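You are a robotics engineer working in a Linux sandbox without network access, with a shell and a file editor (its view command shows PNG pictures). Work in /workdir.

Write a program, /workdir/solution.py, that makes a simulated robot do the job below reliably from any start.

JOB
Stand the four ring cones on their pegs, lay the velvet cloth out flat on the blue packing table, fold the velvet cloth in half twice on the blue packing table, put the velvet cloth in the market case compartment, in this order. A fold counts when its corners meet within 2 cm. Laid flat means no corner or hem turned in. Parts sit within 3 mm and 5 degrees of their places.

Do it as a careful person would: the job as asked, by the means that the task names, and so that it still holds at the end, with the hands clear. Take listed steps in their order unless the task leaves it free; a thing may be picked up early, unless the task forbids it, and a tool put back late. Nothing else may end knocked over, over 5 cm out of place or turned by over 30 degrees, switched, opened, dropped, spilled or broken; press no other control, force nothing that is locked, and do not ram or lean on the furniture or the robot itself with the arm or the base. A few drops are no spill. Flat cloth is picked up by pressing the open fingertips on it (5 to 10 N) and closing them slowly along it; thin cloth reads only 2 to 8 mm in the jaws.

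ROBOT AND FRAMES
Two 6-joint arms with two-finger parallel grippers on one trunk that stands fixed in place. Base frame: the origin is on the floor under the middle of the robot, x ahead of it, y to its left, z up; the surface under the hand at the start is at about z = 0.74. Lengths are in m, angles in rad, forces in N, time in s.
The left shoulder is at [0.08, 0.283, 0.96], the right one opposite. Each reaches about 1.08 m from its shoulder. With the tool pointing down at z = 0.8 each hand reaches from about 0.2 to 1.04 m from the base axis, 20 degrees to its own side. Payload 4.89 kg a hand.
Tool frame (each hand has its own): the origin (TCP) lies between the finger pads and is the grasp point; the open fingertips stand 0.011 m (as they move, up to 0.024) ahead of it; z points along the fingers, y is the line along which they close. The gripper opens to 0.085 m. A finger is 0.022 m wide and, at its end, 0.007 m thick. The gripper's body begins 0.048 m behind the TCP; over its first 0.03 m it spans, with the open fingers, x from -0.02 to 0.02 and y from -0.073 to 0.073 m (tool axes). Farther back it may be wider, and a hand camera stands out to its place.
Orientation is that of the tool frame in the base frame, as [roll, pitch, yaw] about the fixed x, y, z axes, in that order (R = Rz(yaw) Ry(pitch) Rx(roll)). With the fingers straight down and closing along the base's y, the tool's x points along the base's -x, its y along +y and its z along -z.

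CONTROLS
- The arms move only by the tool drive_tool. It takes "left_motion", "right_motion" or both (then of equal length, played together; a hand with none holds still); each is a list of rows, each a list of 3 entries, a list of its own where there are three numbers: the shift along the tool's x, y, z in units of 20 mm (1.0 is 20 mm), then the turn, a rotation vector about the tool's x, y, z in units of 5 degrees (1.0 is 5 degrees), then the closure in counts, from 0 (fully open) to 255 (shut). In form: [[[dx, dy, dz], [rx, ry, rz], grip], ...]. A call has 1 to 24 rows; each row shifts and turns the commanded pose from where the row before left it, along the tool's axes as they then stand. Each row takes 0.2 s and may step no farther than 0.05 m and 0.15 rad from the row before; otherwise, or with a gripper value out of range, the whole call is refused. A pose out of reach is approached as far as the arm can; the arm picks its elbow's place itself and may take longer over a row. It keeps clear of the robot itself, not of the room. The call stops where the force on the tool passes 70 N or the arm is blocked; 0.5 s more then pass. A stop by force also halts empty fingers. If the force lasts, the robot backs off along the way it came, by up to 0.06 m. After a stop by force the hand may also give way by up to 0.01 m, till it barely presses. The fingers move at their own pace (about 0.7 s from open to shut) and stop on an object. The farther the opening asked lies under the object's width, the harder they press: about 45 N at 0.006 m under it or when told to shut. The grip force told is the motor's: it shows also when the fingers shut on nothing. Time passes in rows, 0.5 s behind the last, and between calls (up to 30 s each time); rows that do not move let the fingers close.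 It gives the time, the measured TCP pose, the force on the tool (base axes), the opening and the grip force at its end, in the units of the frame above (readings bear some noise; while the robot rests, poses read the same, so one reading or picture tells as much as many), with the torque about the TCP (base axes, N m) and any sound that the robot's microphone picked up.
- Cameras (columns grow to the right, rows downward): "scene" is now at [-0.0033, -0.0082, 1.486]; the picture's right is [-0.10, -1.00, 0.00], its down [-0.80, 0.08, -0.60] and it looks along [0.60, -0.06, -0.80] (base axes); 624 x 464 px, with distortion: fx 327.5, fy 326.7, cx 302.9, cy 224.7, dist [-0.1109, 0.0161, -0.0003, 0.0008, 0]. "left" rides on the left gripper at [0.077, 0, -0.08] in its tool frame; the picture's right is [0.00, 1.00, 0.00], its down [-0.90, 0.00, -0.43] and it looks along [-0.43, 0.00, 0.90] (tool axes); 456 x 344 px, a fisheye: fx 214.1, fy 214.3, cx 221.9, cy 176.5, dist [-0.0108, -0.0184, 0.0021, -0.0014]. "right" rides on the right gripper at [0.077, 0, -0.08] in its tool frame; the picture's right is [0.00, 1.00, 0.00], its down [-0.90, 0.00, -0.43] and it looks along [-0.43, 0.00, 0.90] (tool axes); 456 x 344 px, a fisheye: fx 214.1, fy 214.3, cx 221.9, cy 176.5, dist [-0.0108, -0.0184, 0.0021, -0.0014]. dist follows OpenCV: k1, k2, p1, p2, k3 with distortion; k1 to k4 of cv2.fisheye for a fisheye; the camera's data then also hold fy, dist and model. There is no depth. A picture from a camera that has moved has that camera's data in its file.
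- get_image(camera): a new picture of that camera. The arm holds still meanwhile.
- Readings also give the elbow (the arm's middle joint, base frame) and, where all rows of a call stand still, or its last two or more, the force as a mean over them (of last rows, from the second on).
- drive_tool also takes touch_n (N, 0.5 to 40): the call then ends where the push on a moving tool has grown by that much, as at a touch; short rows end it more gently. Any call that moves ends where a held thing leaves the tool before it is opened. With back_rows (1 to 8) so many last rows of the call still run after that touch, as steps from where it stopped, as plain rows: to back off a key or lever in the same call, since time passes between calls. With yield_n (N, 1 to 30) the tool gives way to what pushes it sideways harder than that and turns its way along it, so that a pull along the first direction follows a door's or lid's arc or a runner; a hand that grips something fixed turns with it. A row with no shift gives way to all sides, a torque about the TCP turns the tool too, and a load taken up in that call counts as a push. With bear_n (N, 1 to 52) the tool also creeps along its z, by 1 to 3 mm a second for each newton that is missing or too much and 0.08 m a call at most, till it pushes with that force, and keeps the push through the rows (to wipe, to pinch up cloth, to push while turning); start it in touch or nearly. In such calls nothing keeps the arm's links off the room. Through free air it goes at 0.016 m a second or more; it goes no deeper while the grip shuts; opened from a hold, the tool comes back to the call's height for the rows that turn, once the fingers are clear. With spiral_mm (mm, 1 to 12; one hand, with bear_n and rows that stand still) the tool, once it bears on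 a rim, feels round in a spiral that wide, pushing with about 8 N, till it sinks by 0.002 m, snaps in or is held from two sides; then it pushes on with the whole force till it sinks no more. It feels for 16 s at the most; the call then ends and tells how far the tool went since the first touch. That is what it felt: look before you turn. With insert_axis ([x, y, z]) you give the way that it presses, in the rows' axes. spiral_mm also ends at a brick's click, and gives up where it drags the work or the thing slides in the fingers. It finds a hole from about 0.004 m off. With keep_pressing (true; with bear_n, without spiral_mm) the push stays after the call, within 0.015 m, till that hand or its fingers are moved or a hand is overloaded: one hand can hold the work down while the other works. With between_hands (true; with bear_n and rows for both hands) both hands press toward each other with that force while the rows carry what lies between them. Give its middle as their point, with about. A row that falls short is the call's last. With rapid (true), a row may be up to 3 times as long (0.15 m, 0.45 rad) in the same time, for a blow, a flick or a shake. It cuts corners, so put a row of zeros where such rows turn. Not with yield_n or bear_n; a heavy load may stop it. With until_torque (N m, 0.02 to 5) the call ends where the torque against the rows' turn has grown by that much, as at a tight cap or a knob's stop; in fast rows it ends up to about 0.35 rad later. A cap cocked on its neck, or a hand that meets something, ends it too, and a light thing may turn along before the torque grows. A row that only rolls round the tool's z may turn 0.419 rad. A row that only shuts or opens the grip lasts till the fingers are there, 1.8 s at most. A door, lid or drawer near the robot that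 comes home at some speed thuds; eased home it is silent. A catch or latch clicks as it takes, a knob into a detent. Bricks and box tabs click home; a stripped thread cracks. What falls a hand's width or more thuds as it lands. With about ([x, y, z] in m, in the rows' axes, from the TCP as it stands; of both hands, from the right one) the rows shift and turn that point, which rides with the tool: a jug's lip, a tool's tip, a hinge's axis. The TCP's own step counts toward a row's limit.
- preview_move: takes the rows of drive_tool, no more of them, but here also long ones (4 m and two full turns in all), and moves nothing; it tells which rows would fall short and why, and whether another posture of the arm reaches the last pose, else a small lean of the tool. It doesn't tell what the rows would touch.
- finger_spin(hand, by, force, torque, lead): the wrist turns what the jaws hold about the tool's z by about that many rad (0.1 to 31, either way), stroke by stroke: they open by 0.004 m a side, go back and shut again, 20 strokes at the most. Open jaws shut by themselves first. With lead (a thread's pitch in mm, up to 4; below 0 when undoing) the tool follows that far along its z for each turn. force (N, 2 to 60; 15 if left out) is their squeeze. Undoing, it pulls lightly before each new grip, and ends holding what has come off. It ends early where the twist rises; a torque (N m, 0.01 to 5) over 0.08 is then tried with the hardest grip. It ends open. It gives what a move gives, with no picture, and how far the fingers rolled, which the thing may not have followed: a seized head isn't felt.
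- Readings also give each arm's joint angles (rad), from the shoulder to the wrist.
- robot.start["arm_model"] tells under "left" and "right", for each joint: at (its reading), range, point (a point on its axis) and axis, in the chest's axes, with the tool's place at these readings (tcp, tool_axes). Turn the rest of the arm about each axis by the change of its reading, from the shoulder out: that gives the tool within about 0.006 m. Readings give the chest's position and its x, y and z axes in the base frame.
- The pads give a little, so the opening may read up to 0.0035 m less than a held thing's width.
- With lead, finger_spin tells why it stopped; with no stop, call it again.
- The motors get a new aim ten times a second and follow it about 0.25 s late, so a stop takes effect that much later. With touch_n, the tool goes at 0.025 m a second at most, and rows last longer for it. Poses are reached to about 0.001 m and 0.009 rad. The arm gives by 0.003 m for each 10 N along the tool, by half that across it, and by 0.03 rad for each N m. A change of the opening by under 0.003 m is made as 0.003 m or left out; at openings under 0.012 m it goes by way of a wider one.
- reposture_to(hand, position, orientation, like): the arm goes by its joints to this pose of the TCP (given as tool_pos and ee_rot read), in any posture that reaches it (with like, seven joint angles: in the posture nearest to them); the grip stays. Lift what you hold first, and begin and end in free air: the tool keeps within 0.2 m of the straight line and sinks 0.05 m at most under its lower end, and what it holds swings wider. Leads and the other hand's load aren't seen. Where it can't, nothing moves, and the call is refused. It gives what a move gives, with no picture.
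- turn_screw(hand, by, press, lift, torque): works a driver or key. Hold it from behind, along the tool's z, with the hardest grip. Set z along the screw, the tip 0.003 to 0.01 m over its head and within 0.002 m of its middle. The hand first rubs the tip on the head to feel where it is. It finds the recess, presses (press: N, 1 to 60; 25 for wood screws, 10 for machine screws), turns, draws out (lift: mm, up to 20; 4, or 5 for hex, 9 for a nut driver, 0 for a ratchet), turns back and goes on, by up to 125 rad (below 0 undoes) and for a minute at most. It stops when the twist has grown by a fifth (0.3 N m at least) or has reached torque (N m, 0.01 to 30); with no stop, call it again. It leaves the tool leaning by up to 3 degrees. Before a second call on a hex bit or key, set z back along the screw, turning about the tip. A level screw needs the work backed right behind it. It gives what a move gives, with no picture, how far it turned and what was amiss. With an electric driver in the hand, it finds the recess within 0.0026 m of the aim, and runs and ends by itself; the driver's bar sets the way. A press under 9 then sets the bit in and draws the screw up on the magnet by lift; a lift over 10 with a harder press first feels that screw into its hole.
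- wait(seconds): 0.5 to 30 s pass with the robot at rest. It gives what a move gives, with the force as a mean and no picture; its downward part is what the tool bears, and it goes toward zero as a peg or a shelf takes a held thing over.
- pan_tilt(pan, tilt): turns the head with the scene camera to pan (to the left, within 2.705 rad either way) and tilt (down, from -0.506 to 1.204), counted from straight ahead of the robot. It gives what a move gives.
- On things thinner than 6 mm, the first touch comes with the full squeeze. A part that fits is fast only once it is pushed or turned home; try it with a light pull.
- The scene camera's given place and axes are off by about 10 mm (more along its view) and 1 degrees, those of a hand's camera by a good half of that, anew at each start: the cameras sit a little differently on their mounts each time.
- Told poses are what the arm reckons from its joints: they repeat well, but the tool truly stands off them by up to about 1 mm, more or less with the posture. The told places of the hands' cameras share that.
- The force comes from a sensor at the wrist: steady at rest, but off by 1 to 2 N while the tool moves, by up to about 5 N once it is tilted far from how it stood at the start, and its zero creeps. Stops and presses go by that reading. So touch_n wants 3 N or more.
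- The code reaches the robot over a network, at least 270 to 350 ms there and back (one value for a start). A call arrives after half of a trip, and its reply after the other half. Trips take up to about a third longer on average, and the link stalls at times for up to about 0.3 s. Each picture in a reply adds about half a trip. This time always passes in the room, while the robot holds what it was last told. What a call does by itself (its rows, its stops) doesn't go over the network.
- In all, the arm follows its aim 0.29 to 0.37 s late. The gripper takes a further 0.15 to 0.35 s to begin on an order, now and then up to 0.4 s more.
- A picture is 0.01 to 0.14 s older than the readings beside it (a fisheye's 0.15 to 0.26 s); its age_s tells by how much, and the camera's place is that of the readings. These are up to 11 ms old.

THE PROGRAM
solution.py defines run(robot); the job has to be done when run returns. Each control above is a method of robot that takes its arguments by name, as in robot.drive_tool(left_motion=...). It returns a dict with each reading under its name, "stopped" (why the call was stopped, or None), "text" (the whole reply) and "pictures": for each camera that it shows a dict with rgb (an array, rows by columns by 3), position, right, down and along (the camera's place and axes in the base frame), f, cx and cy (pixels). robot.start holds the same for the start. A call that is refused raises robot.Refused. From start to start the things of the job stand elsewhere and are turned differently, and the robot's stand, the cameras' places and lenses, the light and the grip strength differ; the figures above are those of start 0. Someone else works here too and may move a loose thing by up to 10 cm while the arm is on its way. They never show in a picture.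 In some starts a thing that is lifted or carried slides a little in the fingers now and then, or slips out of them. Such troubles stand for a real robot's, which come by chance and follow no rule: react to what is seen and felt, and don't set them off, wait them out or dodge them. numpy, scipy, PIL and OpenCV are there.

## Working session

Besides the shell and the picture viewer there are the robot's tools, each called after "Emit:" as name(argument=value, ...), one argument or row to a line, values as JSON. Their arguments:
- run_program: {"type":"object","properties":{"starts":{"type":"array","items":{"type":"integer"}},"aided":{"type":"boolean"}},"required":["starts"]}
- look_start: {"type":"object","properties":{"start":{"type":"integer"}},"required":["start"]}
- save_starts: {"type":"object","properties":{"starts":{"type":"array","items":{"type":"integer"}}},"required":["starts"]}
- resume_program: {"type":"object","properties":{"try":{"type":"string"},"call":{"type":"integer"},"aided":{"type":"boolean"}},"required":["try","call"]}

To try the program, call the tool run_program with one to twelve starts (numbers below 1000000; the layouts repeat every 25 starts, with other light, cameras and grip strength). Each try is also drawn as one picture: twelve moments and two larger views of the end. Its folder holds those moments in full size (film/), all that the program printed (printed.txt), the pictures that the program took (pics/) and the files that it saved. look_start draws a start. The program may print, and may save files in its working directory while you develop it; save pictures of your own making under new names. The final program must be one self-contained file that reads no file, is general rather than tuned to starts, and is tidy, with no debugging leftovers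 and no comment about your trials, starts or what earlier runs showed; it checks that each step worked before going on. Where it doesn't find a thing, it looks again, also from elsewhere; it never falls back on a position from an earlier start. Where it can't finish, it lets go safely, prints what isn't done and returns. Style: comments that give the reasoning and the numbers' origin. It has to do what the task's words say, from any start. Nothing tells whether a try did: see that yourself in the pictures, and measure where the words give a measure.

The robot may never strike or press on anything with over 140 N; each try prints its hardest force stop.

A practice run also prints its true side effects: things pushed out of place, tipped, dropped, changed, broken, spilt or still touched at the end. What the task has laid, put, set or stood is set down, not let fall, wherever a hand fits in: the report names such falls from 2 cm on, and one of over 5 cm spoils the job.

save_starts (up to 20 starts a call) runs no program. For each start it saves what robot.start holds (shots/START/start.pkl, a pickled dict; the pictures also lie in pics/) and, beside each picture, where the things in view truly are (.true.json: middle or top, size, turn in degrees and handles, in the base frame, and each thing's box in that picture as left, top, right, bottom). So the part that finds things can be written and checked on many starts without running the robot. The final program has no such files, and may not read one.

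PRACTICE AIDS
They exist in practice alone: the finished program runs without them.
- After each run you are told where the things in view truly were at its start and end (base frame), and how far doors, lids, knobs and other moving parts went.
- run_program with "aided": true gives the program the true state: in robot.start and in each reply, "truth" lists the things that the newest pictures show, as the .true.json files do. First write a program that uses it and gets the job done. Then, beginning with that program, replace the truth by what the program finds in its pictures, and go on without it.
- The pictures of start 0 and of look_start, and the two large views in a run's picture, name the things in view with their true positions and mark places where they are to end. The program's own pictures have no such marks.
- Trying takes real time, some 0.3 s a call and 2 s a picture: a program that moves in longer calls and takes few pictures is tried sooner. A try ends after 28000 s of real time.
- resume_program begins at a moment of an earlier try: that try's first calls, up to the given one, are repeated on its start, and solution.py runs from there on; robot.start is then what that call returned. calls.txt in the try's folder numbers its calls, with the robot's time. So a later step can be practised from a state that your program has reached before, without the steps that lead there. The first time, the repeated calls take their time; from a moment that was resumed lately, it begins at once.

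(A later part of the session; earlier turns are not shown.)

```bash
cd /workdir && cat src/b_see.py
```

```text
# ---------------------------------------------------------------- seeing
class View:
    """One picture of the left hand's fisheye, with the camera's place and the colours in it.

    Colours are taken relative to the table's blue in the same picture, which cancels exposure and
    colour cast. `red` and `blue` are then log(R/G) and log(B/G); they read 0 and 0 on the table,
    0.17 and -0.13 on the board, 0.22 and -0.25 on a cone, 0.49 and -0.52 on the case, and
    0.4 to 1 and -0.1 to 0.3 on the velvet."""

    def __init__(self, picture, hand, mount):
        self.picture, self.hand = picture, hand
        self.place(mount)
        rgb = picture["rgb"].astype(np.float32)
        logs = np.log(cv2.GaussianBlur(rgb, (0, 0), 0.8) + 2)
        lit = cv2.GaussianBlur(rgb, (0, 0), 1.5).mean(2) > 30
        blueness = cv2.GaussianBlur(logs[..., 2] - logs[..., 0], (0, 0), 1.5)
        table = np.median(logs[lit & (blueness > np.percentile(blueness[lit], 92) - 0.15)], axis=0)
        logs -= table
        self.red, self.blue = logs[..., 0] - logs[..., 1], logs[..., 2] - logs[..., 1]
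        self.bright = logs[..., 1]
        self.rgb = rgb / np.exp(table)
        self.open = self.unhidden(rgb)

    def place(self, mount):
        """mount: how far the camera sits off its told place (shift, rotation vector; own axes)."""
        told = np.column_stack([self.picture[axis] for axis in ("right", "down", "along")])
        self.eye = np.array(self.picture["position"]) + told @ mount[:3]
        self.axes = told @ turn(mount[3:])

    def unhidden(self, rgb):
        """The pixels inside the lens's circle that the hand itself doesn't cover."""
        count, parts = cv2.connectedComponents((cv2.GaussianBlur(rgb, (0, 0), 1.5).max(2) < 16).astype(np.uint8))
        corners = parts[[0, 0, -1, -1], [0, -1, 0, -1]]
        hidden = np.isin(parts, corners[corners > 0]).astype(np.uint8)
        for middle, half in hand_boxes(self.hand.width)[:5]:
            outline = self.pixels(self.hand.p + (middle + half * BOX_CORNERS) @ self.hand.R.T)
            cv2.fillConvexPoly(hidden, cv2.convexHull(outline.astype(np.int32)), 1)
        return cv2.dilate(hidden, np.ones((13, 13), np.uint8)) == 0

    def pixels(self, points):
        c, k = self.picture, self.picture["dist"]
        x, y, z = np.moveaxis((points - self.eye) @ self.axes, -1, 0)
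        r = np.hypot(x, y) + 1e-12
        t = np.minimum(np.arctan2(r, z), 1.5)       # the lens's polynomial folds back farther out
        scale = t * (1 + t**2 * (k[0] + t**2 * (k[1] + t**2 * (k[2] + t**2 * k[3])))) / r
        return np.stack([c["f"] * x * scale + c["cx"], c["fy"] * y * scale + c["cy"]], -1)

    def ground(self, pixels, z):
        """Where the rays of these pixels meet the level z."""
        c, k = self.picture, self.picture["dist"]
        a, b = (pixels[..., 0] - c["cx"]) / c["f"], (pixels[..., 1] - c["cy"]) / c["fy"]
        t = r = np.hypot(a, b) + 1e-12
        for _ in range(6):
            t = np.minimum(r / (1 + t**2 * (k[0] + t**2 * (k[1] + t**2 * (k[2] + t**2 * k[3])))), 1.5)
        ray = np.stack([a / r * np.sin(t), b / r * np.sin(t), np.cos(t)], -1) @ self.axes.T
        return self.eye + ray * ((z - self.eye[2]) / np.minimum(ray[..., 2], -1e-3))[..., None]

    def read(self, field, pixels):
        return map_coordinates(field.astype(np.float32), [pixels[..., 1], pixels[..., 0]], order=1)

    def at(self, field, points):
        return self.read(field, self.pixels(points))

    def shows(self, table, margin):
        """The pixels whose rays end on the table, at least `margin` inside its blue field."""
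        grid = np.stack(np.meshgrid(*map(np.arange, self.open.shape[::-1])), -1)
        return self.open & table.covers(self.ground(grid, TOP), margin)

    def is_table(self):
        paler = np.clip(self.bright, 0, 0.3) / 3        # the top's sheen washes its blue out
        return self.open & (np.abs(self.red) < 0.1 + paler) & (np.abs(self.blue) < 0.08 + paler / 2)

    def is_wood(self):
        return self.open & (self.red > 0.33) & (self.blue < -0.33)

    def is_velvet(self):
        return self.open & (self.red + self.blue > 0.22) & (self.red > 0.25)

    def snap(self, field, points, outward, reach):
        """For points near an edge: the pixels where `field` falls most steeply on the way outward,
        and that way's direction in the picture."""
        start = self.pixels(points)
        along = self.pixels(points + np.cross(UP, outward) * 1e-3) - start
        normal = along[:, ::-1] * [1, -1] / np.linalg.norm(along, axis=1)[:, None]
        normal *= np.sign(np.sum(normal * (self.pixels(points + outward * 1e-3) - start), axis=1))[:, None]
        steps = np.arange(-reach - 3, reach + 3.01, 0.25)
        profile = self.read(field, start[:, None] + steps[:, None] * normal[:, None])
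        slope = gaussian_filter1d(profile, 3.0, axis=1, order=1)
        offset = steps[12 + np.argmin(slope[:, 12:-12], axis=1)]
        return start + offset[:, None] * normal, normal


class Frame:
    """A level frame on the table: x along `heading`, y to its left."""

    def __init__(self, x, y, heading):
        self.origin, self.heading = np.array([x, y, 0.0]), heading
        self.x = level(heading)
        self.y = np.cross(UP, self.x)

    def point(self, x, y, z=TOP):
        x, y, z = (np.asarray(value, float)[..., None] for value in (x, y, z))
        return self.origin + x * self.x + y * self.y + z * UP

    def local(self, points):
        return (np.asarray(points)[..., :2] - self.origin[:2]) @ np.array([self.x[:2], self.y[:2]]).T

    def values(self):
        return np.array([self.origin[0], self.origin[1], self.heading])


class Chart:
    """A square grid of points on a level plane, for looking at pictures as from straight above."""

    def __init__(self, frame, xs, ys, cell, z):
        self.frame, self.corner, self.cell, self.z = frame, np.array([xs[0], ys[0]]), cell, z
        self.points = frame.point(*np.meshgrid(np.arange(*xs, cell), np.arange(*ys, cell)), z)

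    def place(self, cells):
        xy = self.corner + np.asarray(cells, float) * self.cell
        return self.frame.point(xy[..., 0], xy[..., 1], self.z)

    def largest(self, mask, trim, bridge=1):
        """Outline (in cells) of the largest patch, without what is thinner than `trim` cells."""
        mask = cv2.morphologyEx(mask.astype(np.uint8), cv2.MORPH_OPEN, np.ones((trim, trim)))
        mask = cv2.morphologyEx(mask, cv2.MORPH_CLOSE, np.ones((bridge, bridge)))
        outlines = cv2.findContours(mask, cv2.RETR_EXTERNAL, cv2.CHAIN_APPROX_NONE)[0]
        return max(outlines, key=cv2.contourArea)[:, 0] if outlines else None

    def rectangle(self, outline):
        """The frame (x along the longer side), length and width of the tightest rectangle."""
        a, b, c, _ = self.place(cv2.boxPoints(cv2.minAreaRect(outline)))
        long, short = sorted([b - a, c - b], key=np.linalg.norm, reverse=True)
        return Frame(*(a + c)[:2] / 2, heading_of(long)), np.linalg.norm(long), np.linalg.norm(short)


class Table(Frame):
    """The origin is the blue field's corner nearest the robot. x runs along the front edge, away
    from the robot; the field lies at x > 0 and -DEPTH < y < 0, with the room's wall behind it."""
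    DEPTH, LENGTH = 0.52, 1.3

    def chart(self, cell, z=TOP, margin=0.0, length=LENGTH):
        return Chart(self, (-margin, length + margin), (-self.DEPTH - margin, margin), cell, z)

    def covers(self, points, margin=0.0):
        x, y = np.moveaxis(self.local(points), -1, 0)
        return (x > margin) & (x < self.LENGTH - margin) & (y < -margin) & (y > margin - self.DEPTH)


def find_table(view):
    """A first idea of the table's frame: the corner of the blue field that is nearest the robot."""
    chart = Chart(Frame(0, 0, 0), (0.0, 1.6), (-0.9, 0.9), 0.004, TOP)
    blue = view.is_table() & (view.red < 0.09)      # a white wall in daylight reads 0.15
    outline = chart.largest(view.at(blue, chart.points) > 0.5, 3, 9)
    if outline is None:
        return None
    points = chart.place(outline)

    def straightness(heading):      # the long edges gather many points in one line
        across = points @ level(heading + np.pi / 2)
        return np.sum(np.bincount(((across - across.min()) / 0.008).astype(int)).astype(float) ** 2)

    heading = max(np.radians(np.arange(-20, 110, 0.5)), key=straightness)
    frame = Frame(0, 0, heading)
    x, y = frame.local(points).T
    if np.ptp(y) < 0.8 * Table.DEPTH:
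        return None
    return Table(*frame.point(x[y > y.max() - 0.8 * Table.DEPTH].min(), y.max())[:2], heading)


def fit_edges(views, samples, field, trusted, start, mount=None):
    """Move a frame (and, if given, the camera's mount) till its edges lie on those in the pictures.
    samples(view) gives edge points and outward directions in that frame; trusted(view, inside,
    outside) tells by the colours on both sides which edges are the ones sought.
    Returns the frame's values, the mount, and the number of edge points that agree within a pixel."""
    values = np.array(start, float) if mount is None else np.r_[start, mount]
    prior = np.array([0.008] * 3 + [0.015] * 3)     # about the mounts' stated scatter

    def settle(values):
        if mount is not None:
            for view in views:
                view.place(values[3:])
        return Frame(*values[:3])

    def misses(values):
        frame = settle(values)
        return np.concatenate([np.sum((view.pixels(frame.point(*local.T)) - found) * normal, axis=1)
                               for view, local, found, normal in edges])

    for reach in (14, 8, 4, 2):
        frame, edges = settle(values), []
        for view in views:
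            local, outward = samples(view, frame)
            outward = outward[:, :1] * frame.x + outward[:, 1:] * frame.y
            found, normal = view.snap(field(view), frame.point(*local.T), outward, reach)
            good = trusted(view, found - 3 * normal, found + 3 * normal)
            edges.append((view, local[good], found[good], normal[good]))
        if sum(len(edge[1]) for edge in edges) < 12:
            return values[:3], mount, 0
        values = least_squares(lambda v: np.r_[misses(v), v[3:] / prior[:len(v) - 3] * 0.3], values,
                               loss="cauchy", f_scale=reach / 5, x_scale=0.01).x
    return values[:3], values[3:], int(np.sum(np.abs(misses(values)) < 1.0))


def warmth(view):
    """Red less blue is linear in the pixels, so a blurred edge stays in its place."""
    return view.rgb[..., 0] - view.rgb[..., 2]


def fit_table(views, table):
    """Fit the front edge and the near end, where the blue field meets its white edging."""
    along, across = np.linspace(0.03, 0.9, 60), np.linspace(0.03, Table.DEPTH - 0.03, 40)
    local = np.array([[x, 0.0, TOP] for x in along] + [[0.0, -y, TOP] for y in across])
    outward = np.array([[0.0, 1.0]] * len(along) + [[-1.0, 0.0]] * len(across))

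    def trusted(view, inside, outside):
        return (view.read(view.is_table(), inside) > 0.9) & (view.read(view.bright, outside) > 0.15)

    values, _, agree = fit_edges(views, lambda view, frame: (local, outward), lambda view: -view.rgb[..., 0],
                                 trusted, table.values())
    return Table(*values) if agree >= 40 else None


def find_case(view, table, heading=None):
    """A first idea of the case's frame, x toward the pegs; `heading` is how it was last seen."""
    chart = table.chart(0.002, TOP + CASE_HEIGHT)
    wood = view.is_wood() & view.shows(table, -RIM)        # the floor is wooden too
    outline = chart.largest(view.at(wood, chart.points) > 0.5, 3, 7)
    if outline is None:
        return None
    frame, length, width = chart.rectangle(outline)
    if abs(length - CASE_LENGTH) > 0.03 or abs(width - CASE_WIDTH) > 0.03:
        return None

    def divider(frame):         # its top is a bright line with shade on both sides
        grid = np.meshgrid(DIVIDER_X + np.arange(-0.024, 0.024, 0.001), np.linspace(-0.08, 0.08, 30))
        profile = view.at(view.bright, frame.point(*grid, TOP + CASE_HEIGHT)).mean(0)
        return np.max(profile[8:-8] - (profile[:-16] + profile[16:]) / 2)

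    both = [frame, Frame(*frame.origin[:2], wrap(frame.heading + np.pi))]
    return max(both, key=divider if heading is None else lambda f: np.cos(f.heading - heading))


def fit_case(views, case, mount=None):
    """Fit the case's outline against the blue table; returns its frame (or None) and the mount."""
    def samples(view, frame):
        half, eye = np.array([CASE_LENGTH, CASE_WIDTH]) / 2, frame.local(view.eye)
        local, outward = [], []
        for out in np.array([[1.0, 0.0], [0.0, 1.0], [-1.0, 0.0], [0.0, -1.0]]):
            # Seen from outside a wall, the outline is that wall's foot; else it is its top.
            z = TOP if eye @ out > half @ np.abs(out) else TOP + CASE_HEIGHT
            for share in np.linspace(-0.92, 0.92, 30):
                local.append([*(out + share * out[::-1]) * half, z])
                outward.append(out)
        return np.array(local), np.array(outward)

    def trusted(view, inside, outside):
        return (view.read(view.is_wood(), inside) > 0.5) & (view.read(view.open & (view.red < 0.15), outside) > 0.5)

    values, mount, agree = fit_edges(views, samples, warmth, trusted, case.values(), mount)
    return Frame(*values) if agree >= 35 * len(views) else None, mount


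def peg_places(case):
    """The feet of the four pegs, the one nearest the table's front edge first."""
    return case.point(PEG_X, PEG_PITCH * np.array([1.5, 0.5, -0.5, -1.5]), TOP + WALL)


def find_board(view, table):
    chart = table.chart(0.002, TOP + BOARD_HEIGHT, -0.02)
    grey = view.open & (np.hypot(view.red - 0.17, view.blue + 0.13) < 0.09) & (view.bright < 0.1)
    outline = chart.largest(view.at(grey, chart.points) > 0.5, 9)
    if outline is None:
        return None
    frame, length, width = chart.rectangle(outline)
    if abs(length - BOARD_LENGTH) > 0.03 or abs(width - BOARD_WIDTH) > 0.02:
        return None
    return frame if frame.x @ table.x > 0 else Frame(*frame.origin[:2], wrap(frame.heading + np.pi))


Cone = namedtuple("Cone", "foot axis")


def cone_circles(cone):
    side = unit(np.cross(cone.axis, [1.0, 0.0, 0.0] if abs(cone.axis[2]) > 0.9 else UP))
    angles = np.linspace(0, 2 * np.pi, 20, endpoint=False)[:, None]
    ring = np.cos(angles) * side + np.sin(angles) * np.cross(cone.axis, side)
    return cone.foot + CONE_PROFILE[:, :1, None] * cone.axis + CONE_PROFILE[:, 1:, None] * ring


class ConeFinder:
    """Fits the cones' outline, in any attitude, to the ivory patches of one or more pictures."""
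    ZOOM = 3        # outlines are drawn this much finer than the pixels

    def __init__(self, views, table):
        self.views, self.table, self.votes = views, table, []
        for view in views:
            # Ivory is yellower than the board and the table's sheen, and less red than the wood.
            ivory = (np.clip((-0.15 - view.blue) / 0.06, 0, 1) * np.clip((0.41 - view.red) / 0.08, 0, 1)
                     * np.clip((view.red - 0.05) / 0.1, 0, 1))
            gold = (view.blue < -0.4) & (view.red - 0.2 < -0.3 * view.blue)
            # The table's edging and the wall are ivory as well, so only the blue field votes.
            vote = ((2 * ivory - 1) * (view.shows(table, 0.008) & ~gold)).astype(np.float32)
            self.votes.append(cv2.resize(vote, None, fx=self.ZOOM, fy=self.ZOOM, interpolation=cv2.INTER_LINEAR))

    def outline(self, view, vote, cone):
        """The part of the votes round the cone's outline, and that outline as a mask on it."""
        circles = (view.pixels(cone_circles(cone)) + 0.5) * self.ZOOM - 0.5
        low = np.clip(circles.min((0, 1)).astype(int), 0, None)
        high = np.clip(circles.max((0, 1)).astype(int) + 2, 0, None)
        patch = vote[low[1]:high[1], low[0]:high[0]]
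        mask = np.zeros(patch.shape, np.uint8)
        if mask.size:
            for pair in zip(circles, circles[1:]):
                cv2.fillConvexPoly(mask, cv2.convexHull(((np.vstack(pair) - low) * 16).astype(np.int32)), 1, shift=4)
        return patch, mask > 0

    def support(self, cone):
        """Mean vote inside the outlines, and the ivory that they cover (cm2 in a picture)."""
        total = area = covered = 0.0
        for view, vote in zip(self.views, self.votes):
            patch, mask = self.outline(view, vote, cone)
            total, area = total + patch[mask].sum(), area + np.count_nonzero(patch[mask])
            covered += patch[mask].sum() * (100 * (view.eye[2] - TOP) / view.picture["f"] / self.ZOOM) ** 2
        return total / max(area, 1), covered / len(self.views)

    def refine(self, make, start, steps):
        def cost(x):
            cone = make(start + x * steps)
            sunk = max(0.0, TOP - cone_circles(cone)[..., 2].min())
            return 500 * sunk - self.support(cone)[1]

        simplex = np.vstack([np.zeros(len(steps)), np.eye(len(steps))])
        best = minimize(cost, simplex[0], method="Nelder-Mead",
                        options=dict(initial_simplex=simplex, xatol=0.03, fatol=0.01)).x
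        return make(start + best * steps)

    def upright(self, foot):
        return self.refine(lambda v: Cone(at_height(v, foot[2]), UP), foot[:2], np.full(2, 0.004))

    def free(self, cone):
        """Refit in all five freedoms, turning about the middle of the thick part."""
        def make(v):
            axis = unit(cone.axis + v[3] * side + v[4] * np.cross(cone.axis, side))
            return Cone(v[:3] - 0.02 * axis, axis)

        side = unit(cone_circles(cone)[0, 0] - cone.foot)
        return self.refine(make, np.r_[cone.foot + 0.02 * cone.axis, 0, 0], np.array([0.004] * 3 + [0.2] * 2))

    def claim(self, cone):
        for view, vote in zip(self.views, self.votes):
            patch, mask = self.outline(view, vote, cone)
            if mask.size:
                patch[cv2.dilate(mask.astype(np.uint8), np.ones((9, 9))) > 0] = 0

    def stands_on(self, foot):
        """Board and case floor are equally high; the bare table shows as blue round the foot."""
        ring = foot + 0.023 * np.array([level(a) for a in np.linspace(0, 2 * np.pi, 24, endpoint=False)])
        blue = np.mean([view.at(view.is_table(), ring) for view in self.views])
        return TOP if blue > 0.3 else TOP + BOARD_HEIGHT

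    def seated(self, peg):
        cone = self.upright(peg)
        if np.linalg.norm(cone.foot - peg) > 0.003 or self.support(cone)[0] < 0.55:
            return False
        self.claim(cone)
        return True

    def loose(self, most):
        """Up to `most` cones that aren't claimed yet, starting from the thickest ivory patches."""
        cones = []
        for view, vote in zip(self.views, self.votes):
            tried = np.ones(vote.shape, np.uint8)
            for _ in range(most + 4):
                depth = cv2.distanceTransform((vote > 0).astype(np.uint8) * tried, cv2.DIST_L2, 3)
                _, thickness, _, pixel = cv2.minMaxLoc(depth)
                if len(cones) == most or thickness < 3 * self.ZOOM:
                    break
                cv2.circle(tried, pixel, int(1.5 * thickness), 0, -1)
                middle = view.ground(np.array(pixel) / self.ZOOM, TOP + 0.02)
                guesses = [Cone(middle - 0.018 * level(a), level(a)) for a in np.radians(np.arange(0, 360, 20))]
                standing = self.upright(at_height(middle, TOP + BOARD_HEIGHT))
                standing = self.upright(at_height(standing.foot, self.stands_on(standing.foot)))
                tipped = self.free(max(guesses, key=lambda guess: self.support(guess)[1]))
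                tipped = max(self.free(tipped), self.free(standing), key=lambda fit: self.support(fit)[1])
                # With its three more freedoms the free fit always does a little better, and a cone
                # that leans by less than 25 degrees rights itself.
                fallen = tipped.axis[2] < 0.85 and 0.88 * self.support(tipped)[1] > self.support(standing)[1]
                cone = tipped if fallen else standing
                mean, covered = self.support(cone)
                if mean > 0.5 and covered > 3:      # from straight above a cone covers 7 cm2
                    cones.append(cone)
                    self.claim(cone)
        return cones


Corner = namedtuple("Corner", "point inward angle")


class Cloth:
    """The cloth's outline: points about 1 mm apart that run anticlockwise."""

    def __init__(self, points):
        lengths = np.r_[0, np.cumsum(np.linalg.norm(np.diff(points, axis=0), axis=1))]
        even = np.stack([np.interp(np.arange(0, lengths[-1], 0.001), lengths, axis) for axis in points.T], 1)
        even = gaussian_filter1d(even, 1.5, axis=0, mode="wrap")
        area = np.sum(np.cross(even, np.roll(even, -1, axis=0))[:, 2]) / 2
        self.points, self.area = even if area > 0 else even[::-1], abs(area)
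        self.middle = (even.min(0) + even.max(0)) / 2
        along = np.roll(self.points, -4, axis=0) - np.roll(self.points, 4, axis=0)
        self.outward = np.cross(along, UP) / np.linalg.norm(along, axis=1)[:, None]

    def depth(self, point):
        """How far a point lies inside the outline."""
        return cv2.pointPolygonTest(self.points[:, :2].astype(np.float32), (float(point[0]), float(point[1])), True)

    def corners(self):
        """The places where the outline turns outward sharply, judged over 18 mm on either side."""
        ahead, behind = (np.roll(self.points, shift, axis=0) - self.points for shift in (-18, 18))
        angles = np.arctan2(np.cross(ahead, behind)[:, 2], np.sum(ahead * behind, axis=1)) % (2 * np.pi)
        sharpest = np.all([angles <= np.roll(angles, shift) for shift in range(-15, 16)], axis=0)
        return [Corner(self.points[i], unit(unit(ahead[i]) + unit(behind[i])), angles[i])
                for i in np.nonzero(sharpest & (angles < np.radians(140)))[0]]

    def quadrangle(self):
        """The points where the lines of the four sides cross, anticlockwise."""
        box = cv2.boxPoints(cv2.minAreaRect(self.points[:, :2].astype(np.float32))).astype(float)
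        box = box[np.argsort([heading_of(corner - box.mean(0)) for corner in box])]
        lines = []
        for a, b in zip(box, np.roll(box, -1, axis=0)):
            along = unit(b - a)
            share = (self.points[:, :2] - a) @ along / np.linalg.norm(b - a)
            facing = self.outward[:, :2] @ [along[1], -along[0]] > 0.7
            side = self.points[facing & (np.abs(share - 0.5) < 0.42), :2]
            if len(side) < 5:
                side = np.array([a, b])
            dx, dy, x, y = cv2.fitLine(side.astype(np.float32), cv2.DIST_L1, 0, 1e-4, 1e-3).ravel()
            lines.append([dy, -dx, dx * y - dy * x])
        crossings = np.cross(np.roll(lines, 1, axis=0), lines)
        return np.c_[crossings[:, :2] / crossings[:, 2:], np.full(4, self.points[0, 2])]

    def hems(self, direction):
        """The quadrangle's corners, beginning with the right one of the side that faces `direction`."""
        corners = self.quadrangle()
        return np.roll(corners, -np.argmax((corners + np.roll(corners, -1, axis=0)) @ direction), axis=0)

    def shortfalls(self, length, width):
        """Lay a rectangle over the outline, its length along the outline's longer side. Returns
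        points round that rectangle, the way outward at each, and how far the cloth stays behind."""
        def outside(values):
            beyond = np.abs(Frame(*values).local(self.points)) - half
            return np.linalg.norm(np.maximum(beyond, 0), axis=1) + np.minimum(beyond.max(1), 0)

        def misfit(values):     # cloth may be missing inside the rectangle, but can't lie outside it
            distance = outside(values)
            return np.sum(np.where(distance > 0, 2 * distance, 0.004 * np.log1p(np.abs(distance) / 0.004)))

        half = np.array([length, width]) / 2
        a, b, c, _ = self.quadrangle()
        start = np.r_[self.middle[:2], heading_of(max(b - a, c - b, key=np.linalg.norm))]
        simplex = start + np.vstack([np.zeros(3), np.diag([0.01, 0.01, 0.05])])
        frame = Frame(*minimize(misfit, start, method="Nelder-Mead", options=dict(initial_simplex=simplex)).x)
        shares = np.array([[x, y] for x in np.linspace(-1, 1, 7) for y in np.linspace(-1, 1, 7) if max(abs(x), abs(y)) == 1])
        points = frame.point(*(shares * half).T)
        outward = [unit(np.fix(x) * frame.x + np.fix(y) * frame.y) for x, y in shares]
        return points, np.array(outward), np.array([-self.depth(point) for point in points])

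    def agrees_with(self, view, near):
        """Whether the outline round the point `near` is still where a new picture shows it."""
        close = np.linalg.norm(self.points - near, axis=1) < 0.07
        inside, outside = (self.points[close] + self.outward[close] * way for way in (-0.008, 0.012))
        seen = (view.at(view.open, inside) > 0.9) & (view.at(view.open, outside) > 0.9)
        same = (view.at(view.is_velvet(), inside) > 0.5) & (view.at(view.is_velvet(), outside) < 0.5)
        return np.count_nonzero(same & seen) >= 0.5 * np.count_nonzero(seen)


def find_cloth(view, table, z):
    """The cloth, as far as it is over the table, and whether the picture shows all of it."""
    chart = table.chart(0.001, z, RIM)
    outline = chart.largest(view.at(view.is_velvet(), chart.points) > 0.5, 4, 7)
    if outline is None or cv2.contourArea(outline) < 2000:      # mm2; a tight heap covers 10000
        return None, False
    cloth = Cloth(chart.place(outline))
    around = cloth.points + 0.006 * cloth.outward
    return cloth, bool(np.all(view.at(view.open, around[table.covers(around)]) > 0.5))
```

```bash
cd /workdir && cat src/c_job.py src/z_run.py
```

```text
# ---------------------------------------------------------------- the job
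class Bench:
    """What is known of the table and the case, and the moves that all steps share."""
    TRAVEL_Z = 0.95          # fingertips 0.1 above the cones' tips
    # Out of the left arm's way, over the right arm's own column and well off the wall.
    PARKED = Pose(np.array([0.28, -0.27, 1.05]), down(np.pi / 4), OPEN)

    def __init__(self, robot):
        self.robot, self.arms = robot, Arms(robot)
        self.mount = np.zeros(6)
        self.table = self.case = None

    def travel(self, **goals):
        """Bring hands to their poses; all but a small step goes over what stands on the table."""
        here = {hand: self.arms.pose(hand) for hand in goals}
        ways = {hand: [goal] for hand, goal in goals.items()}
        if any(np.linalg.norm((goal.p - here[hand].p)[:2]) > 0.03 or goal.R[:, 0] @ here[hand].R[:, 0] < 0.9
               for hand, goal in goals.items()):
            for poses in (goals, here):
                if any(pose.p[2] < self.TRAVEL_Z for pose in poses.values()):
                    ways = {hand: [self.overhead(hand, poses[hand])] + way for hand, way in ways.items()}
        self.arms.move(ways, step=0.05)

    def overhead(self, hand, pose):
        """The pose at travelling height, drawn toward the shoulder as far as reach demands."""
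        inward = unit(at_height(ARM_BASE[hand] - pose.p, 0))
        for back in np.arange(0, 0.2, 0.01):
            above = pose._replace(p=at_height(pose.p + back * inward, max(pose.p[2], self.TRAVEL_Z)))
            if reaches(hand, above):
                break
        return above

    def park_right(self):
        self.travel(right=self.PARKED)

    def picture(self):
        hand = self.arms.pose("left")._replace(width=self.arms.opening("left"))
        return View(self.robot.get_image(camera="left")["pictures"]["left"], hand, self.mount)

    def look(self, eye, yaw, pitch=0.0, width=OPEN):
        """A picture from `eye`, straight down or pitched toward `yaw`. The hand hides what lies
        more than some 15 degrees toward `yaw`, so the eye belongs on that side of a thing."""
        inward = unit(at_height(ARM_BASE["left"] - eye, 0))
        for back in np.arange(0, 0.4, 0.01):
            for twist in (0.0, -0.2, -0.4):
                R = down(yaw + twist, pitch - CAMERA_PITCH)
                pose = Pose(eye + back * inward - R @ CAMERA_AT, R, width)
                if reaches("left", pose):
                    self.travel(left=pose)
                    return self.picture()
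        raise Mishap("no place to look from")

    def look_from_front(self, x, y, height, width=OPEN):
        return self.look(self.table.point(x, y, TOP + height), self.table.heading + np.pi / 2, width=width)

    def set_up(self):
        """Find the table and the case, and learn how the camera really sits on the hand."""
        self.park_right()
        # From 0.45 m up the fisheye takes in about 1.2 m of the room ahead of the robot.
        for x, y, yaw in ((0.55, 0.2, 2.3), (0.6, 0.1, -0.5), (0.45, 0.4, 1.5), (0.5, -0.05, 0.5)):
            view = self.look(np.array([x, y, TOP + 0.45]), yaw)
            self.table = find_table(view)
            case = self.table and find_case(view, self.table)
            if case and self.calibrate(view, case):
                return
        raise Unfinished("the table and the case weren't found")

    def calibrate(self, overview, case):
        """Views from opposite sides, near and far, upright and pitched tell a shift of the camera
        from a turn of it, and both from the case's own place."""
        views = [overview]
        for side, offset, height, pitch in ((np.pi / 2, 0.07, 0.25, 0.0), (0.0, -0.05, 0.22, CAMERA_PITCH),
                                            (-np.pi / 2, -0.03, 0.2, CAMERA_PITCH), (-np.pi / 2, 0.07, 0.3, 0.0)):
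            yaw = case.heading + side
            views.append(self.look(case.point(0, 0, TOP + height) + offset * level(yaw), yaw, pitch))
        case, mount = fit_case(views, case, np.zeros(6))
        if case is None:
            return False
        self.case, self.mount = case, mount
        self.table = fit_table(views, self.table)
        return self.table is not None

    def find_case_again(self, width=OPEN):
        """Measure the case anew, since it is loose; returns the picture."""
        x = self.table.local(self.case.origin)[0]
        for shift, height in ((0.03, 0.3), (0.0, 0.42), (-0.15, 0.42), (0.15, 0.42)):
            view = self.look_from_front(x + shift, -0.03, height, width)
            case = find_case(view, self.table, self.case.heading)
            case = case and fit_case([view], case)[0]
            if case:
                self.case = case
                return view
        raise Unfinished("the case wasn't found again")

    def seated_cones(self):
        return [Cone(peg, UP) for peg in peg_places(self.case)]

    def near_wall(self):
        """How far along the table the case begins."""
        return self.table.local(self.case.point(-CASE_LENGTH / 2, np.array([-1, 1]) * CASE_WIDTH / 2))[:, 0].min()

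    def slide_case(self, goal):
        """Slide the case along the table till it begins at `goal`. Both open fingertips bear on its
        end wall, from outside or from inside, and so keep it from turning."""
        for _ in range(4):
            shift = goal - self.near_wall()
            if abs(shift) < 0.008:
                return
            way = np.sign(shift) * self.table.x
            face = -CASE_LENGTH / 2 + (-FINGER_HALF_WIDTH if shift > 0 else WALL + FINGER_HALF_WIDTH)
            touch = self.case.point(face, 0, TOP + 0.02 + TIP_OPEN)
            start, end = (Pose(touch + way * along, down(self.case.heading), OPEN) for along in (-0.007, abs(shift)))
            self.travel(left=raised(start, 0.045))
            if self.arms.move({"left": [start]}, step=0.01, touch_n=6) is None:
                self.arms.move({"left": [end]}, step=0.012)
                self.arms.move({"left": [end._replace(p=end.p - 0.01 * way)]})
                self.case = Frame(*(self.case.origin + abs(shift) * way)[:2], self.case.heading)
            self.find_case_again()
        raise Mishap("the case didn't slide to its place")

    def find_board(self):
        for x, y in ((0.4, -0.22), (0.25, -0.2), (0.55, -0.25)):
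            board = find_board(self.look_from_front(x, y, 0.33), self.table)
            if board:
                return board
        return None

    def slide_board(self, board, shift):
        """Take the board's near end by its edges and slide it; returns where it is then."""
        width = BOARD_WIDTH + 0.016
        grip = Pose(board.point(0.03 - BOARD_LENGTH / 2, 0, TOP + 0.001 + tip_length(BOARD_WIDTH)),
                    down(board.heading), width)
        self.travel(left=raised(grip, 0.03))
        if self.arms.move({"left": [grip]}, step=0.01, touch_n=5):
            raise Mishap("the fingers met something beside the board")
        self.arms.hold(["left"], SHUT)
        if abs(self.arms.opening("left") - BOARD_WIDTH) > 0.006:
            raise Mishap("the jaws didn't close on the board")
        self.arms.move({"left": [Pose(grip.p + shift, grip.R)]}, step=0.015)
        self.arms.hold(["left"], width)
        return Frame(*(board.origin + shift)[:2], board.heading)

    def obstacles(self, cones=()):
        """The case's walls, the given cones and the room's wall, as balls (x, y, z, radius)."""
        long, short = np.linspace(-0.137, 0.137, 56), np.linspace(-0.107, 0.107, 44)
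        z = TOP + CASE_HEIGHT - WALL / 2
        walls = ([self.case.point(long, np.full(56, y), z) for y in (short[0], short[-1])]
                 + [self.case.point(np.full(44, x), short, z) for x in (long[0], DIVIDER_X, long[-1])])
        balls = [np.c_[points, np.full(len(points), WALL / 2)] for points in walls]
        heights = np.linspace(0.008, CONE_HEIGHT - 0.004, 10)
        for cone in cones:
            balls.append(np.c_[cone.foot + heights[:, None] * cone.axis, np.interp(heights, *CONE_PROFILE.T) + 0.001])
        x, z = np.meshgrid(np.arange(0, 1.0, 0.04), TOP + np.arange(0, 0.4, 0.04))
        balls.append(np.c_[self.table.point(x.ravel(), -Table.DEPTH - 0.1, z.ravel()), np.full(x.size, 0.09)])
        return np.vstack(balls)

    def off_the_wall(self, hand, pose):
        """The right arm's forearm and elbow run 0.19 m outside its wrist, along the room's wall."""
        wrist = pose.p - TOOL_LENGTH * pose.R[:, 2]
        return hand == "left" or self.table.local(wrist)[1] > 0.19 - Table.DEPTH - RIM

    def free_hands(self):
        """After a mishap: open both hands where they are and draw them up."""
        def draw_up():
            self.arms.move({hand: [self.overhead(hand, self.arms.pose(hand))] for hand in HANDS})

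        def let_go():
            self.arms.play({hand: [(np.zeros(3), np.zeros(3), max(0.046, min(OPEN, self.arms.opening(hand) + 0.012)))]
                            for hand in HANDS})

        for action in (let_go, draw_up, self.park_right):
            for _ in range(3):      # a loss from the fingers stops the next call as well
                try:
                    action()
                    break
                except Mishap:
                    continue


class ConeWork:
    """Step one: the four cones onto the pegs."""
    GRIP_HEIGHT = 0.036      # pads on the thick part, and the tip just short of the palm
    APPROACH_WIDTH = 0.046   # 8 mm to spare on each side; the bay between its walls is 72 mm wide
    SLIDE = 0.022            # what a cone may slide down in the jaws and still be held

    def __init__(self, bench):
        self.bench, self.arms = bench, bench.arms

    def run(self):
        for _ in range(16):
            try:
                filled, empty, loose = self.survey()
                if not empty:
                    return
                standing = [cone for cone in loose if cone.axis[2] > 0.99]
                if standing:
                    self.put_on_peg(standing, empty[0], filled + loose)
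                else:
                    self.stand_up(loose[0], filled + loose)
            except Mishap as mishap:
                print("cones, trying again:", mishap)
                self.set_down()
                self.bench.free_hands()
        raise Unfinished("not all cones are on their pegs")

    def survey(self):
        """The cones that sit on pegs, the empty pegs, and the cones found elsewhere."""
        bench = self.bench
        views = [bench.find_case_again()]
        x = bench.table.local(bench.case.origin)[0]
        finder = ConeFinder(views, bench.table)
        pegs = peg_places(bench.case)
        seated = [finder.seated(peg) for peg in pegs]
        filled = [Cone(peg, UP) for peg, taken in zip(pegs, seated) if taken]
        empty = [peg for peg, taken in zip(pegs, seated) if not taken]
        if not empty:
            return filled, empty, []
        for places in ([(x, -0.3)], [(x - 0.25, -0.1), (x - 0.25, -0.3)], [(x + 0.3, -0.05), (x + 0.25, -0.25)]):
            views += [bench.look_from_front(*place, 0.3) for place in places]
            finder = ConeFinder(views[-2:], bench.table)
            for cone in filled:
                finder.claim(cone)
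            loose = finder.loose(len(empty))
            if loose:
                return filled, empty, loose
        raise Mishap("a cone wasn't found")

    def grips(self, cone, others):
        """Upright grips round a standing cone, each with the room it has on its way down."""
        obstacles = self.bench.obstacles([other for other in others if other is not cone])
        for yaw in np.radians(np.arange(0, 360, 10)):
            pose = Pose(cone.foot + UP * self.GRIP_HEIGHT, down(yaw), self.APPROACH_WIDTH)
            try:
                pose = leaning("left", pose.p + UP * 0.03, yaw, pose.width)._replace(p=pose.p)
            except Mishap:
                continue
            lean = np.arccos(min(1.0, -pose.R[2, 2]))
            # More than 12 mm of room is of no use; then prefer no lean and little turning.
            room = min(0.012, *(clearance(raised(pose, up), obstacles) for up in (0.0, 0.03)))
            yield room - 0.03 * lean + 0.001 * np.cos(yaw - self.bench.case.heading - np.pi / 2), pose

    def put_on_peg(self, standing, peg, cones):
        bench, arms = self.bench, self.arms
        # The cone next to the bay's end of the row leaves the others out of its way.
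        cone = max(standing, key=lambda cone: cone.foot @ bench.case.x)
        others = [other for other in cones if other is not cone]
        grip = max(self.grips(cone, cones), key=lambda option: option[0], default=(0, None))[1]
        if grip is None:
            raise Unfinished("a cone is out of reach")
        bench.travel(left=bench.overhead("left", grip))
        finder = ConeFinder([bench.picture()], bench.table)
        near = finder.upright(cone.foot)
        if np.linalg.norm(near.foot - cone.foot) > 0.01 or finder.support(near)[0] < 0.6:
            raise Mishap("the cone is no longer where it was")
        grip = grip._replace(p=near.foot + UP * self.GRIP_HEIGHT)
        self.take(grip, 0.07)

        # Low over the case's walls, so that a cone that slips has only a short fall.
        seat = self.seat_pose(peg, grip)
        before = Pose(seat.p - 0.06 * bench.case.x, seat.R)
        route = np.vstack([np.linspace(grip.p, before.p, 40), np.linspace(before.p, seat.p, 10)])
        near_others = any(np.linalg.norm((route - other.foot)[:, :2], axis=1).min() < 0.046 for other in others)
        over = CONE_HEIGHT + BOARD_HEIGHT if near_others else CASE_HEIGHT
        z = TOP + over + self.SLIDE + self.GRIP_HEIGHT
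        arms.move({"left": [pose._replace(p=at_height(pose.p, z), width=None) for pose in (grip, before, seat)]
                   + [raised(seat, PEG_HEIGHT + self.SLIDE)]}, step=0.035)
        self.seat(seat)
        arms.hold(["left"], self.APPROACH_WIDTH)
        arms.lift(["left"], 0.075, step=0.03)

    def take(self, grip, above):
        """Come down on a cone by feel, close, and make sure that its thick part is in the jaws."""
        self.arms.move({"left": [raised(grip, above)]})
        if self.arms.move({"left": [grip]}, step=0.01, touch_n=6):
            raise Mishap("the fingers met something beside the cone")
        self.arms.hold(["left"], SHUT)
        if abs(self.arms.opening("left") - 2 * CONE_RADIUS) > 0.004:
            raise Mishap("the jaws didn't close on a cone")

    def seat_pose(self, peg, grip):
        """Jaws across the bay, clear of the neighbours; turning only about the vertical keeps the
        cone upright."""
        yaw = attitude("left", grip)[2]
        options = [Pose(peg + UP * self.GRIP_HEIGHT, turn(UP * (self.bench.case.heading + side - yaw)) @ grip.R)
                   for side in (np.pi / 2, -np.pi / 2)]
        options = [pose for pose in options if reaches("left", raised(pose, 0.11))]
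        if not options:
            raise Mishap("the peg is out of reach with this grip")
        return min(options, key=lambda pose: abs(attitude("left", pose)[2] - yaw))

    def seat(self, seat):
        """Lower by feel, push gently so that the peg's point guides the cone, and only then feel
        round. A cone can only have slid down in the jaws, so at full depth it is on its peg."""
        def is_down():
            return self.arms.pose("left").p[2] < seat.p[2] + 0.006

        self.arms.move({"left": [raised(seat, -0.003)]}, step=0.005, touch_n=4)
        if not is_down():
            self.arms.hold(["left"], rows=12, bear_n=6)
        if not is_down():
            felt = self.arms.hold(["left"], rows=3, bear_n=8, spiral_mm=5)
            if not is_down() and "sank" not in (felt or ""):
                raise Mishap("the cone didn't find its peg")

    def set_down(self):
        """If a cone is still in the jaws, stand it in the empty compartment for a fresh grip."""
        bench, arms = self.bench, self.arms
        try:
            if abs(arms.opening("left") - 2 * CONE_RADIUS) > 0.004:
                return
            here = arms.pose("left")
            z = TOP + BOARD_HEIGHT + CONE_HEIGHT + self.SLIDE + self.GRIP_HEIGHT
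            spot = Pose(bench.case.point(COMPARTMENT_X, 0, TOP + WALL + self.GRIP_HEIGHT), here.R)
            arms.move({"left": [Pose(at_height(p, z), here.R) for p in (here.p, spot.p)] + [raised(spot, 0.05)]})
            arms.move({"left": [raised(spot, -0.008)]}, step=0.005, touch_n=4)
        except Mishap as mishap:
            print("cones, while setting one down:", mishap)

    def lying_grips(self, cone, obstacles):
        """Grips across a fallen cone that have room, each with the angle by which it leans over the
        cone's tip. The camera is on the tip's side, so it comes out on top when the cone is raised."""
        for lean in np.radians([35, 30, 25, 0, -20]):
            for flip in ([0.0] if lean > 0 else [0.0, np.pi]):
                toward = heading_of(-cone.axis)
                for along in (0.022, 0.028, 0.016):
                    p = cone.foot + along * cone.axis
                    R = down(toward + flip, lean, toward)
                    tip = tip_length(2 * CONE_RADIUS) * np.cos(lean) + FINGER_HALF_WIDTH * abs(np.sin(lean))
                    pose = Pose(p + UP * (tip + 0.002 - CONE_RADIUS), R, self.APPROACH_WIDTH)
                    if all(reaches("left", raised(pose, up)) for up in (0.0, 0.06)):
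                        yield lean, min(clearance(raised(pose, up), obstacles) for up in (0.0, 0.02, 0.04)), pose

    def free_spots(self):
        """Bare places on the near part of the table."""
        bench = self.bench
        spots = bench.table.point(*np.meshgrid(np.arange(0.07, 0.3, 0.02), np.arange(-0.4, -0.09, 0.03))).reshape(-1, 3)
        view = bench.look_from_front(0.2, -0.08, 0.33)
        rings = [r * level(a) for a in np.radians(np.arange(0, 360, 20)) for r in (0.02, 0.04, 0.06)]
        bare = view.at(view.is_table(), spots[:, None] + np.array(rings)).mean(1) > 0.97
        return spots[bare]

    def stand_up(self, cone, cones):
        """Take a fallen cone with the hand leaning over its tip, and turn it upright over a bare
        place. If there is no room to lean, only lay it down there, and take it anew."""
        bench, arms = self.bench, self.arms
        spots = self.free_spots()
        others = [other for other in cones if other is not cone]
        cone = self.look_closely(cone, others)
        obstacles = bench.obstacles(others)
        options = list(self.lying_grips(cone, obstacles))
        if not options:
            raise Unfinished("a fallen cone is out of reach")
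        lean, _, grip = max(options, key=lambda option: min(option[1], 0.001) + 0.001 * option[0])
        # The last 8 degrees are left to the cone, which rights itself from 20.
        rise = np.radians(82) - np.arcsin(cone.axis[2]) if lean > 0 else -np.arcsin(cone.axis[2])
        raise_tip = turn(unit(np.cross(cone.axis, UP)) * rise)
        best = None
        for spot in spots:
            for heading in np.radians(np.arange(0, 360, 15)):
                Q = turn(UP * (heading - heading_of(cone.axis))) @ raise_tip
                foot = spot + UP * (0.002 if lean > 0 else CONE_RADIUS) - (lean <= 0) * 0.03 * level(heading)
                pose = Pose(foot + Q @ (grip.p - cone.foot), Q @ grip.R, self.APPROACH_WIDTH)
                # Leaning across the arm's plane keeps the wrist's joints off the table; the hand
                # stays on the side away from the other arm.
                outward = level(azimuth("left", pose))
                score = (min(clearance(pose, obstacles), 0.02) - 0.02 * abs(level(heading) @ outward)
                         + (-0.01 if lean > 0 else 0.01) * level(heading) @ bench.table.x
                         - 0.03 * np.linalg.norm(bench.table.local(spot) - [0.12, -0.25]))
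                if (best is None or score > best[0]) and reaches("left", pose) and reaches("left", raised(pose, 0.12)):
                    best = score, pose
        if best is None:
            raise Unfinished("there is no room to stand a fallen cone up")
        place = best[1]._replace(width=None)
        bench.travel(left=bench.overhead("left", grip))
        self.take(grip, 0.05)
        z = TOP + BOARD_HEIGHT + CONE_HEIGHT + 0.05
        arms.move({"left": [Pose(at_height(grip.p, z), grip.R), Pose(at_height(place.p, z), place.R),
                            raised(place, 0.025)]}, step=0.035)
        arms.move({"left": [raised(place, -0.006)]}, step=0.005, touch_n=3)
        arms.hold(["left"], 0.06, rows=4)
        here = arms.pose("left")
        arms.move({"left": [Pose(here.p - 0.05 * here.R[:, 2] + 0.02 * UP, here.R)]}, step=0.02)

    def look_closely(self, cone, others):
        """A fallen cone's place from two near views; one alone can't tell its height."""
        x, y = self.bench.table.local(cone.foot + 0.03 * cone.axis)
        views = [self.bench.look_from_front(x + side, y + 0.02, 0.22) for side in (0.05, -0.05)]
        finder = ConeFinder(views, self.bench.table)
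        for other in others:
            finder.claim(other)
        near = finder.free(finder.free(cone))
        if finder.support(near)[0] < 0.5:
            raise Mishap("the fallen cone is no longer where it was")
        return near


def run(robot):
    bench = Bench(robot)
    bench.set_up()
    ConeWork(bench).run()
    ClothWork(bench).run()
```

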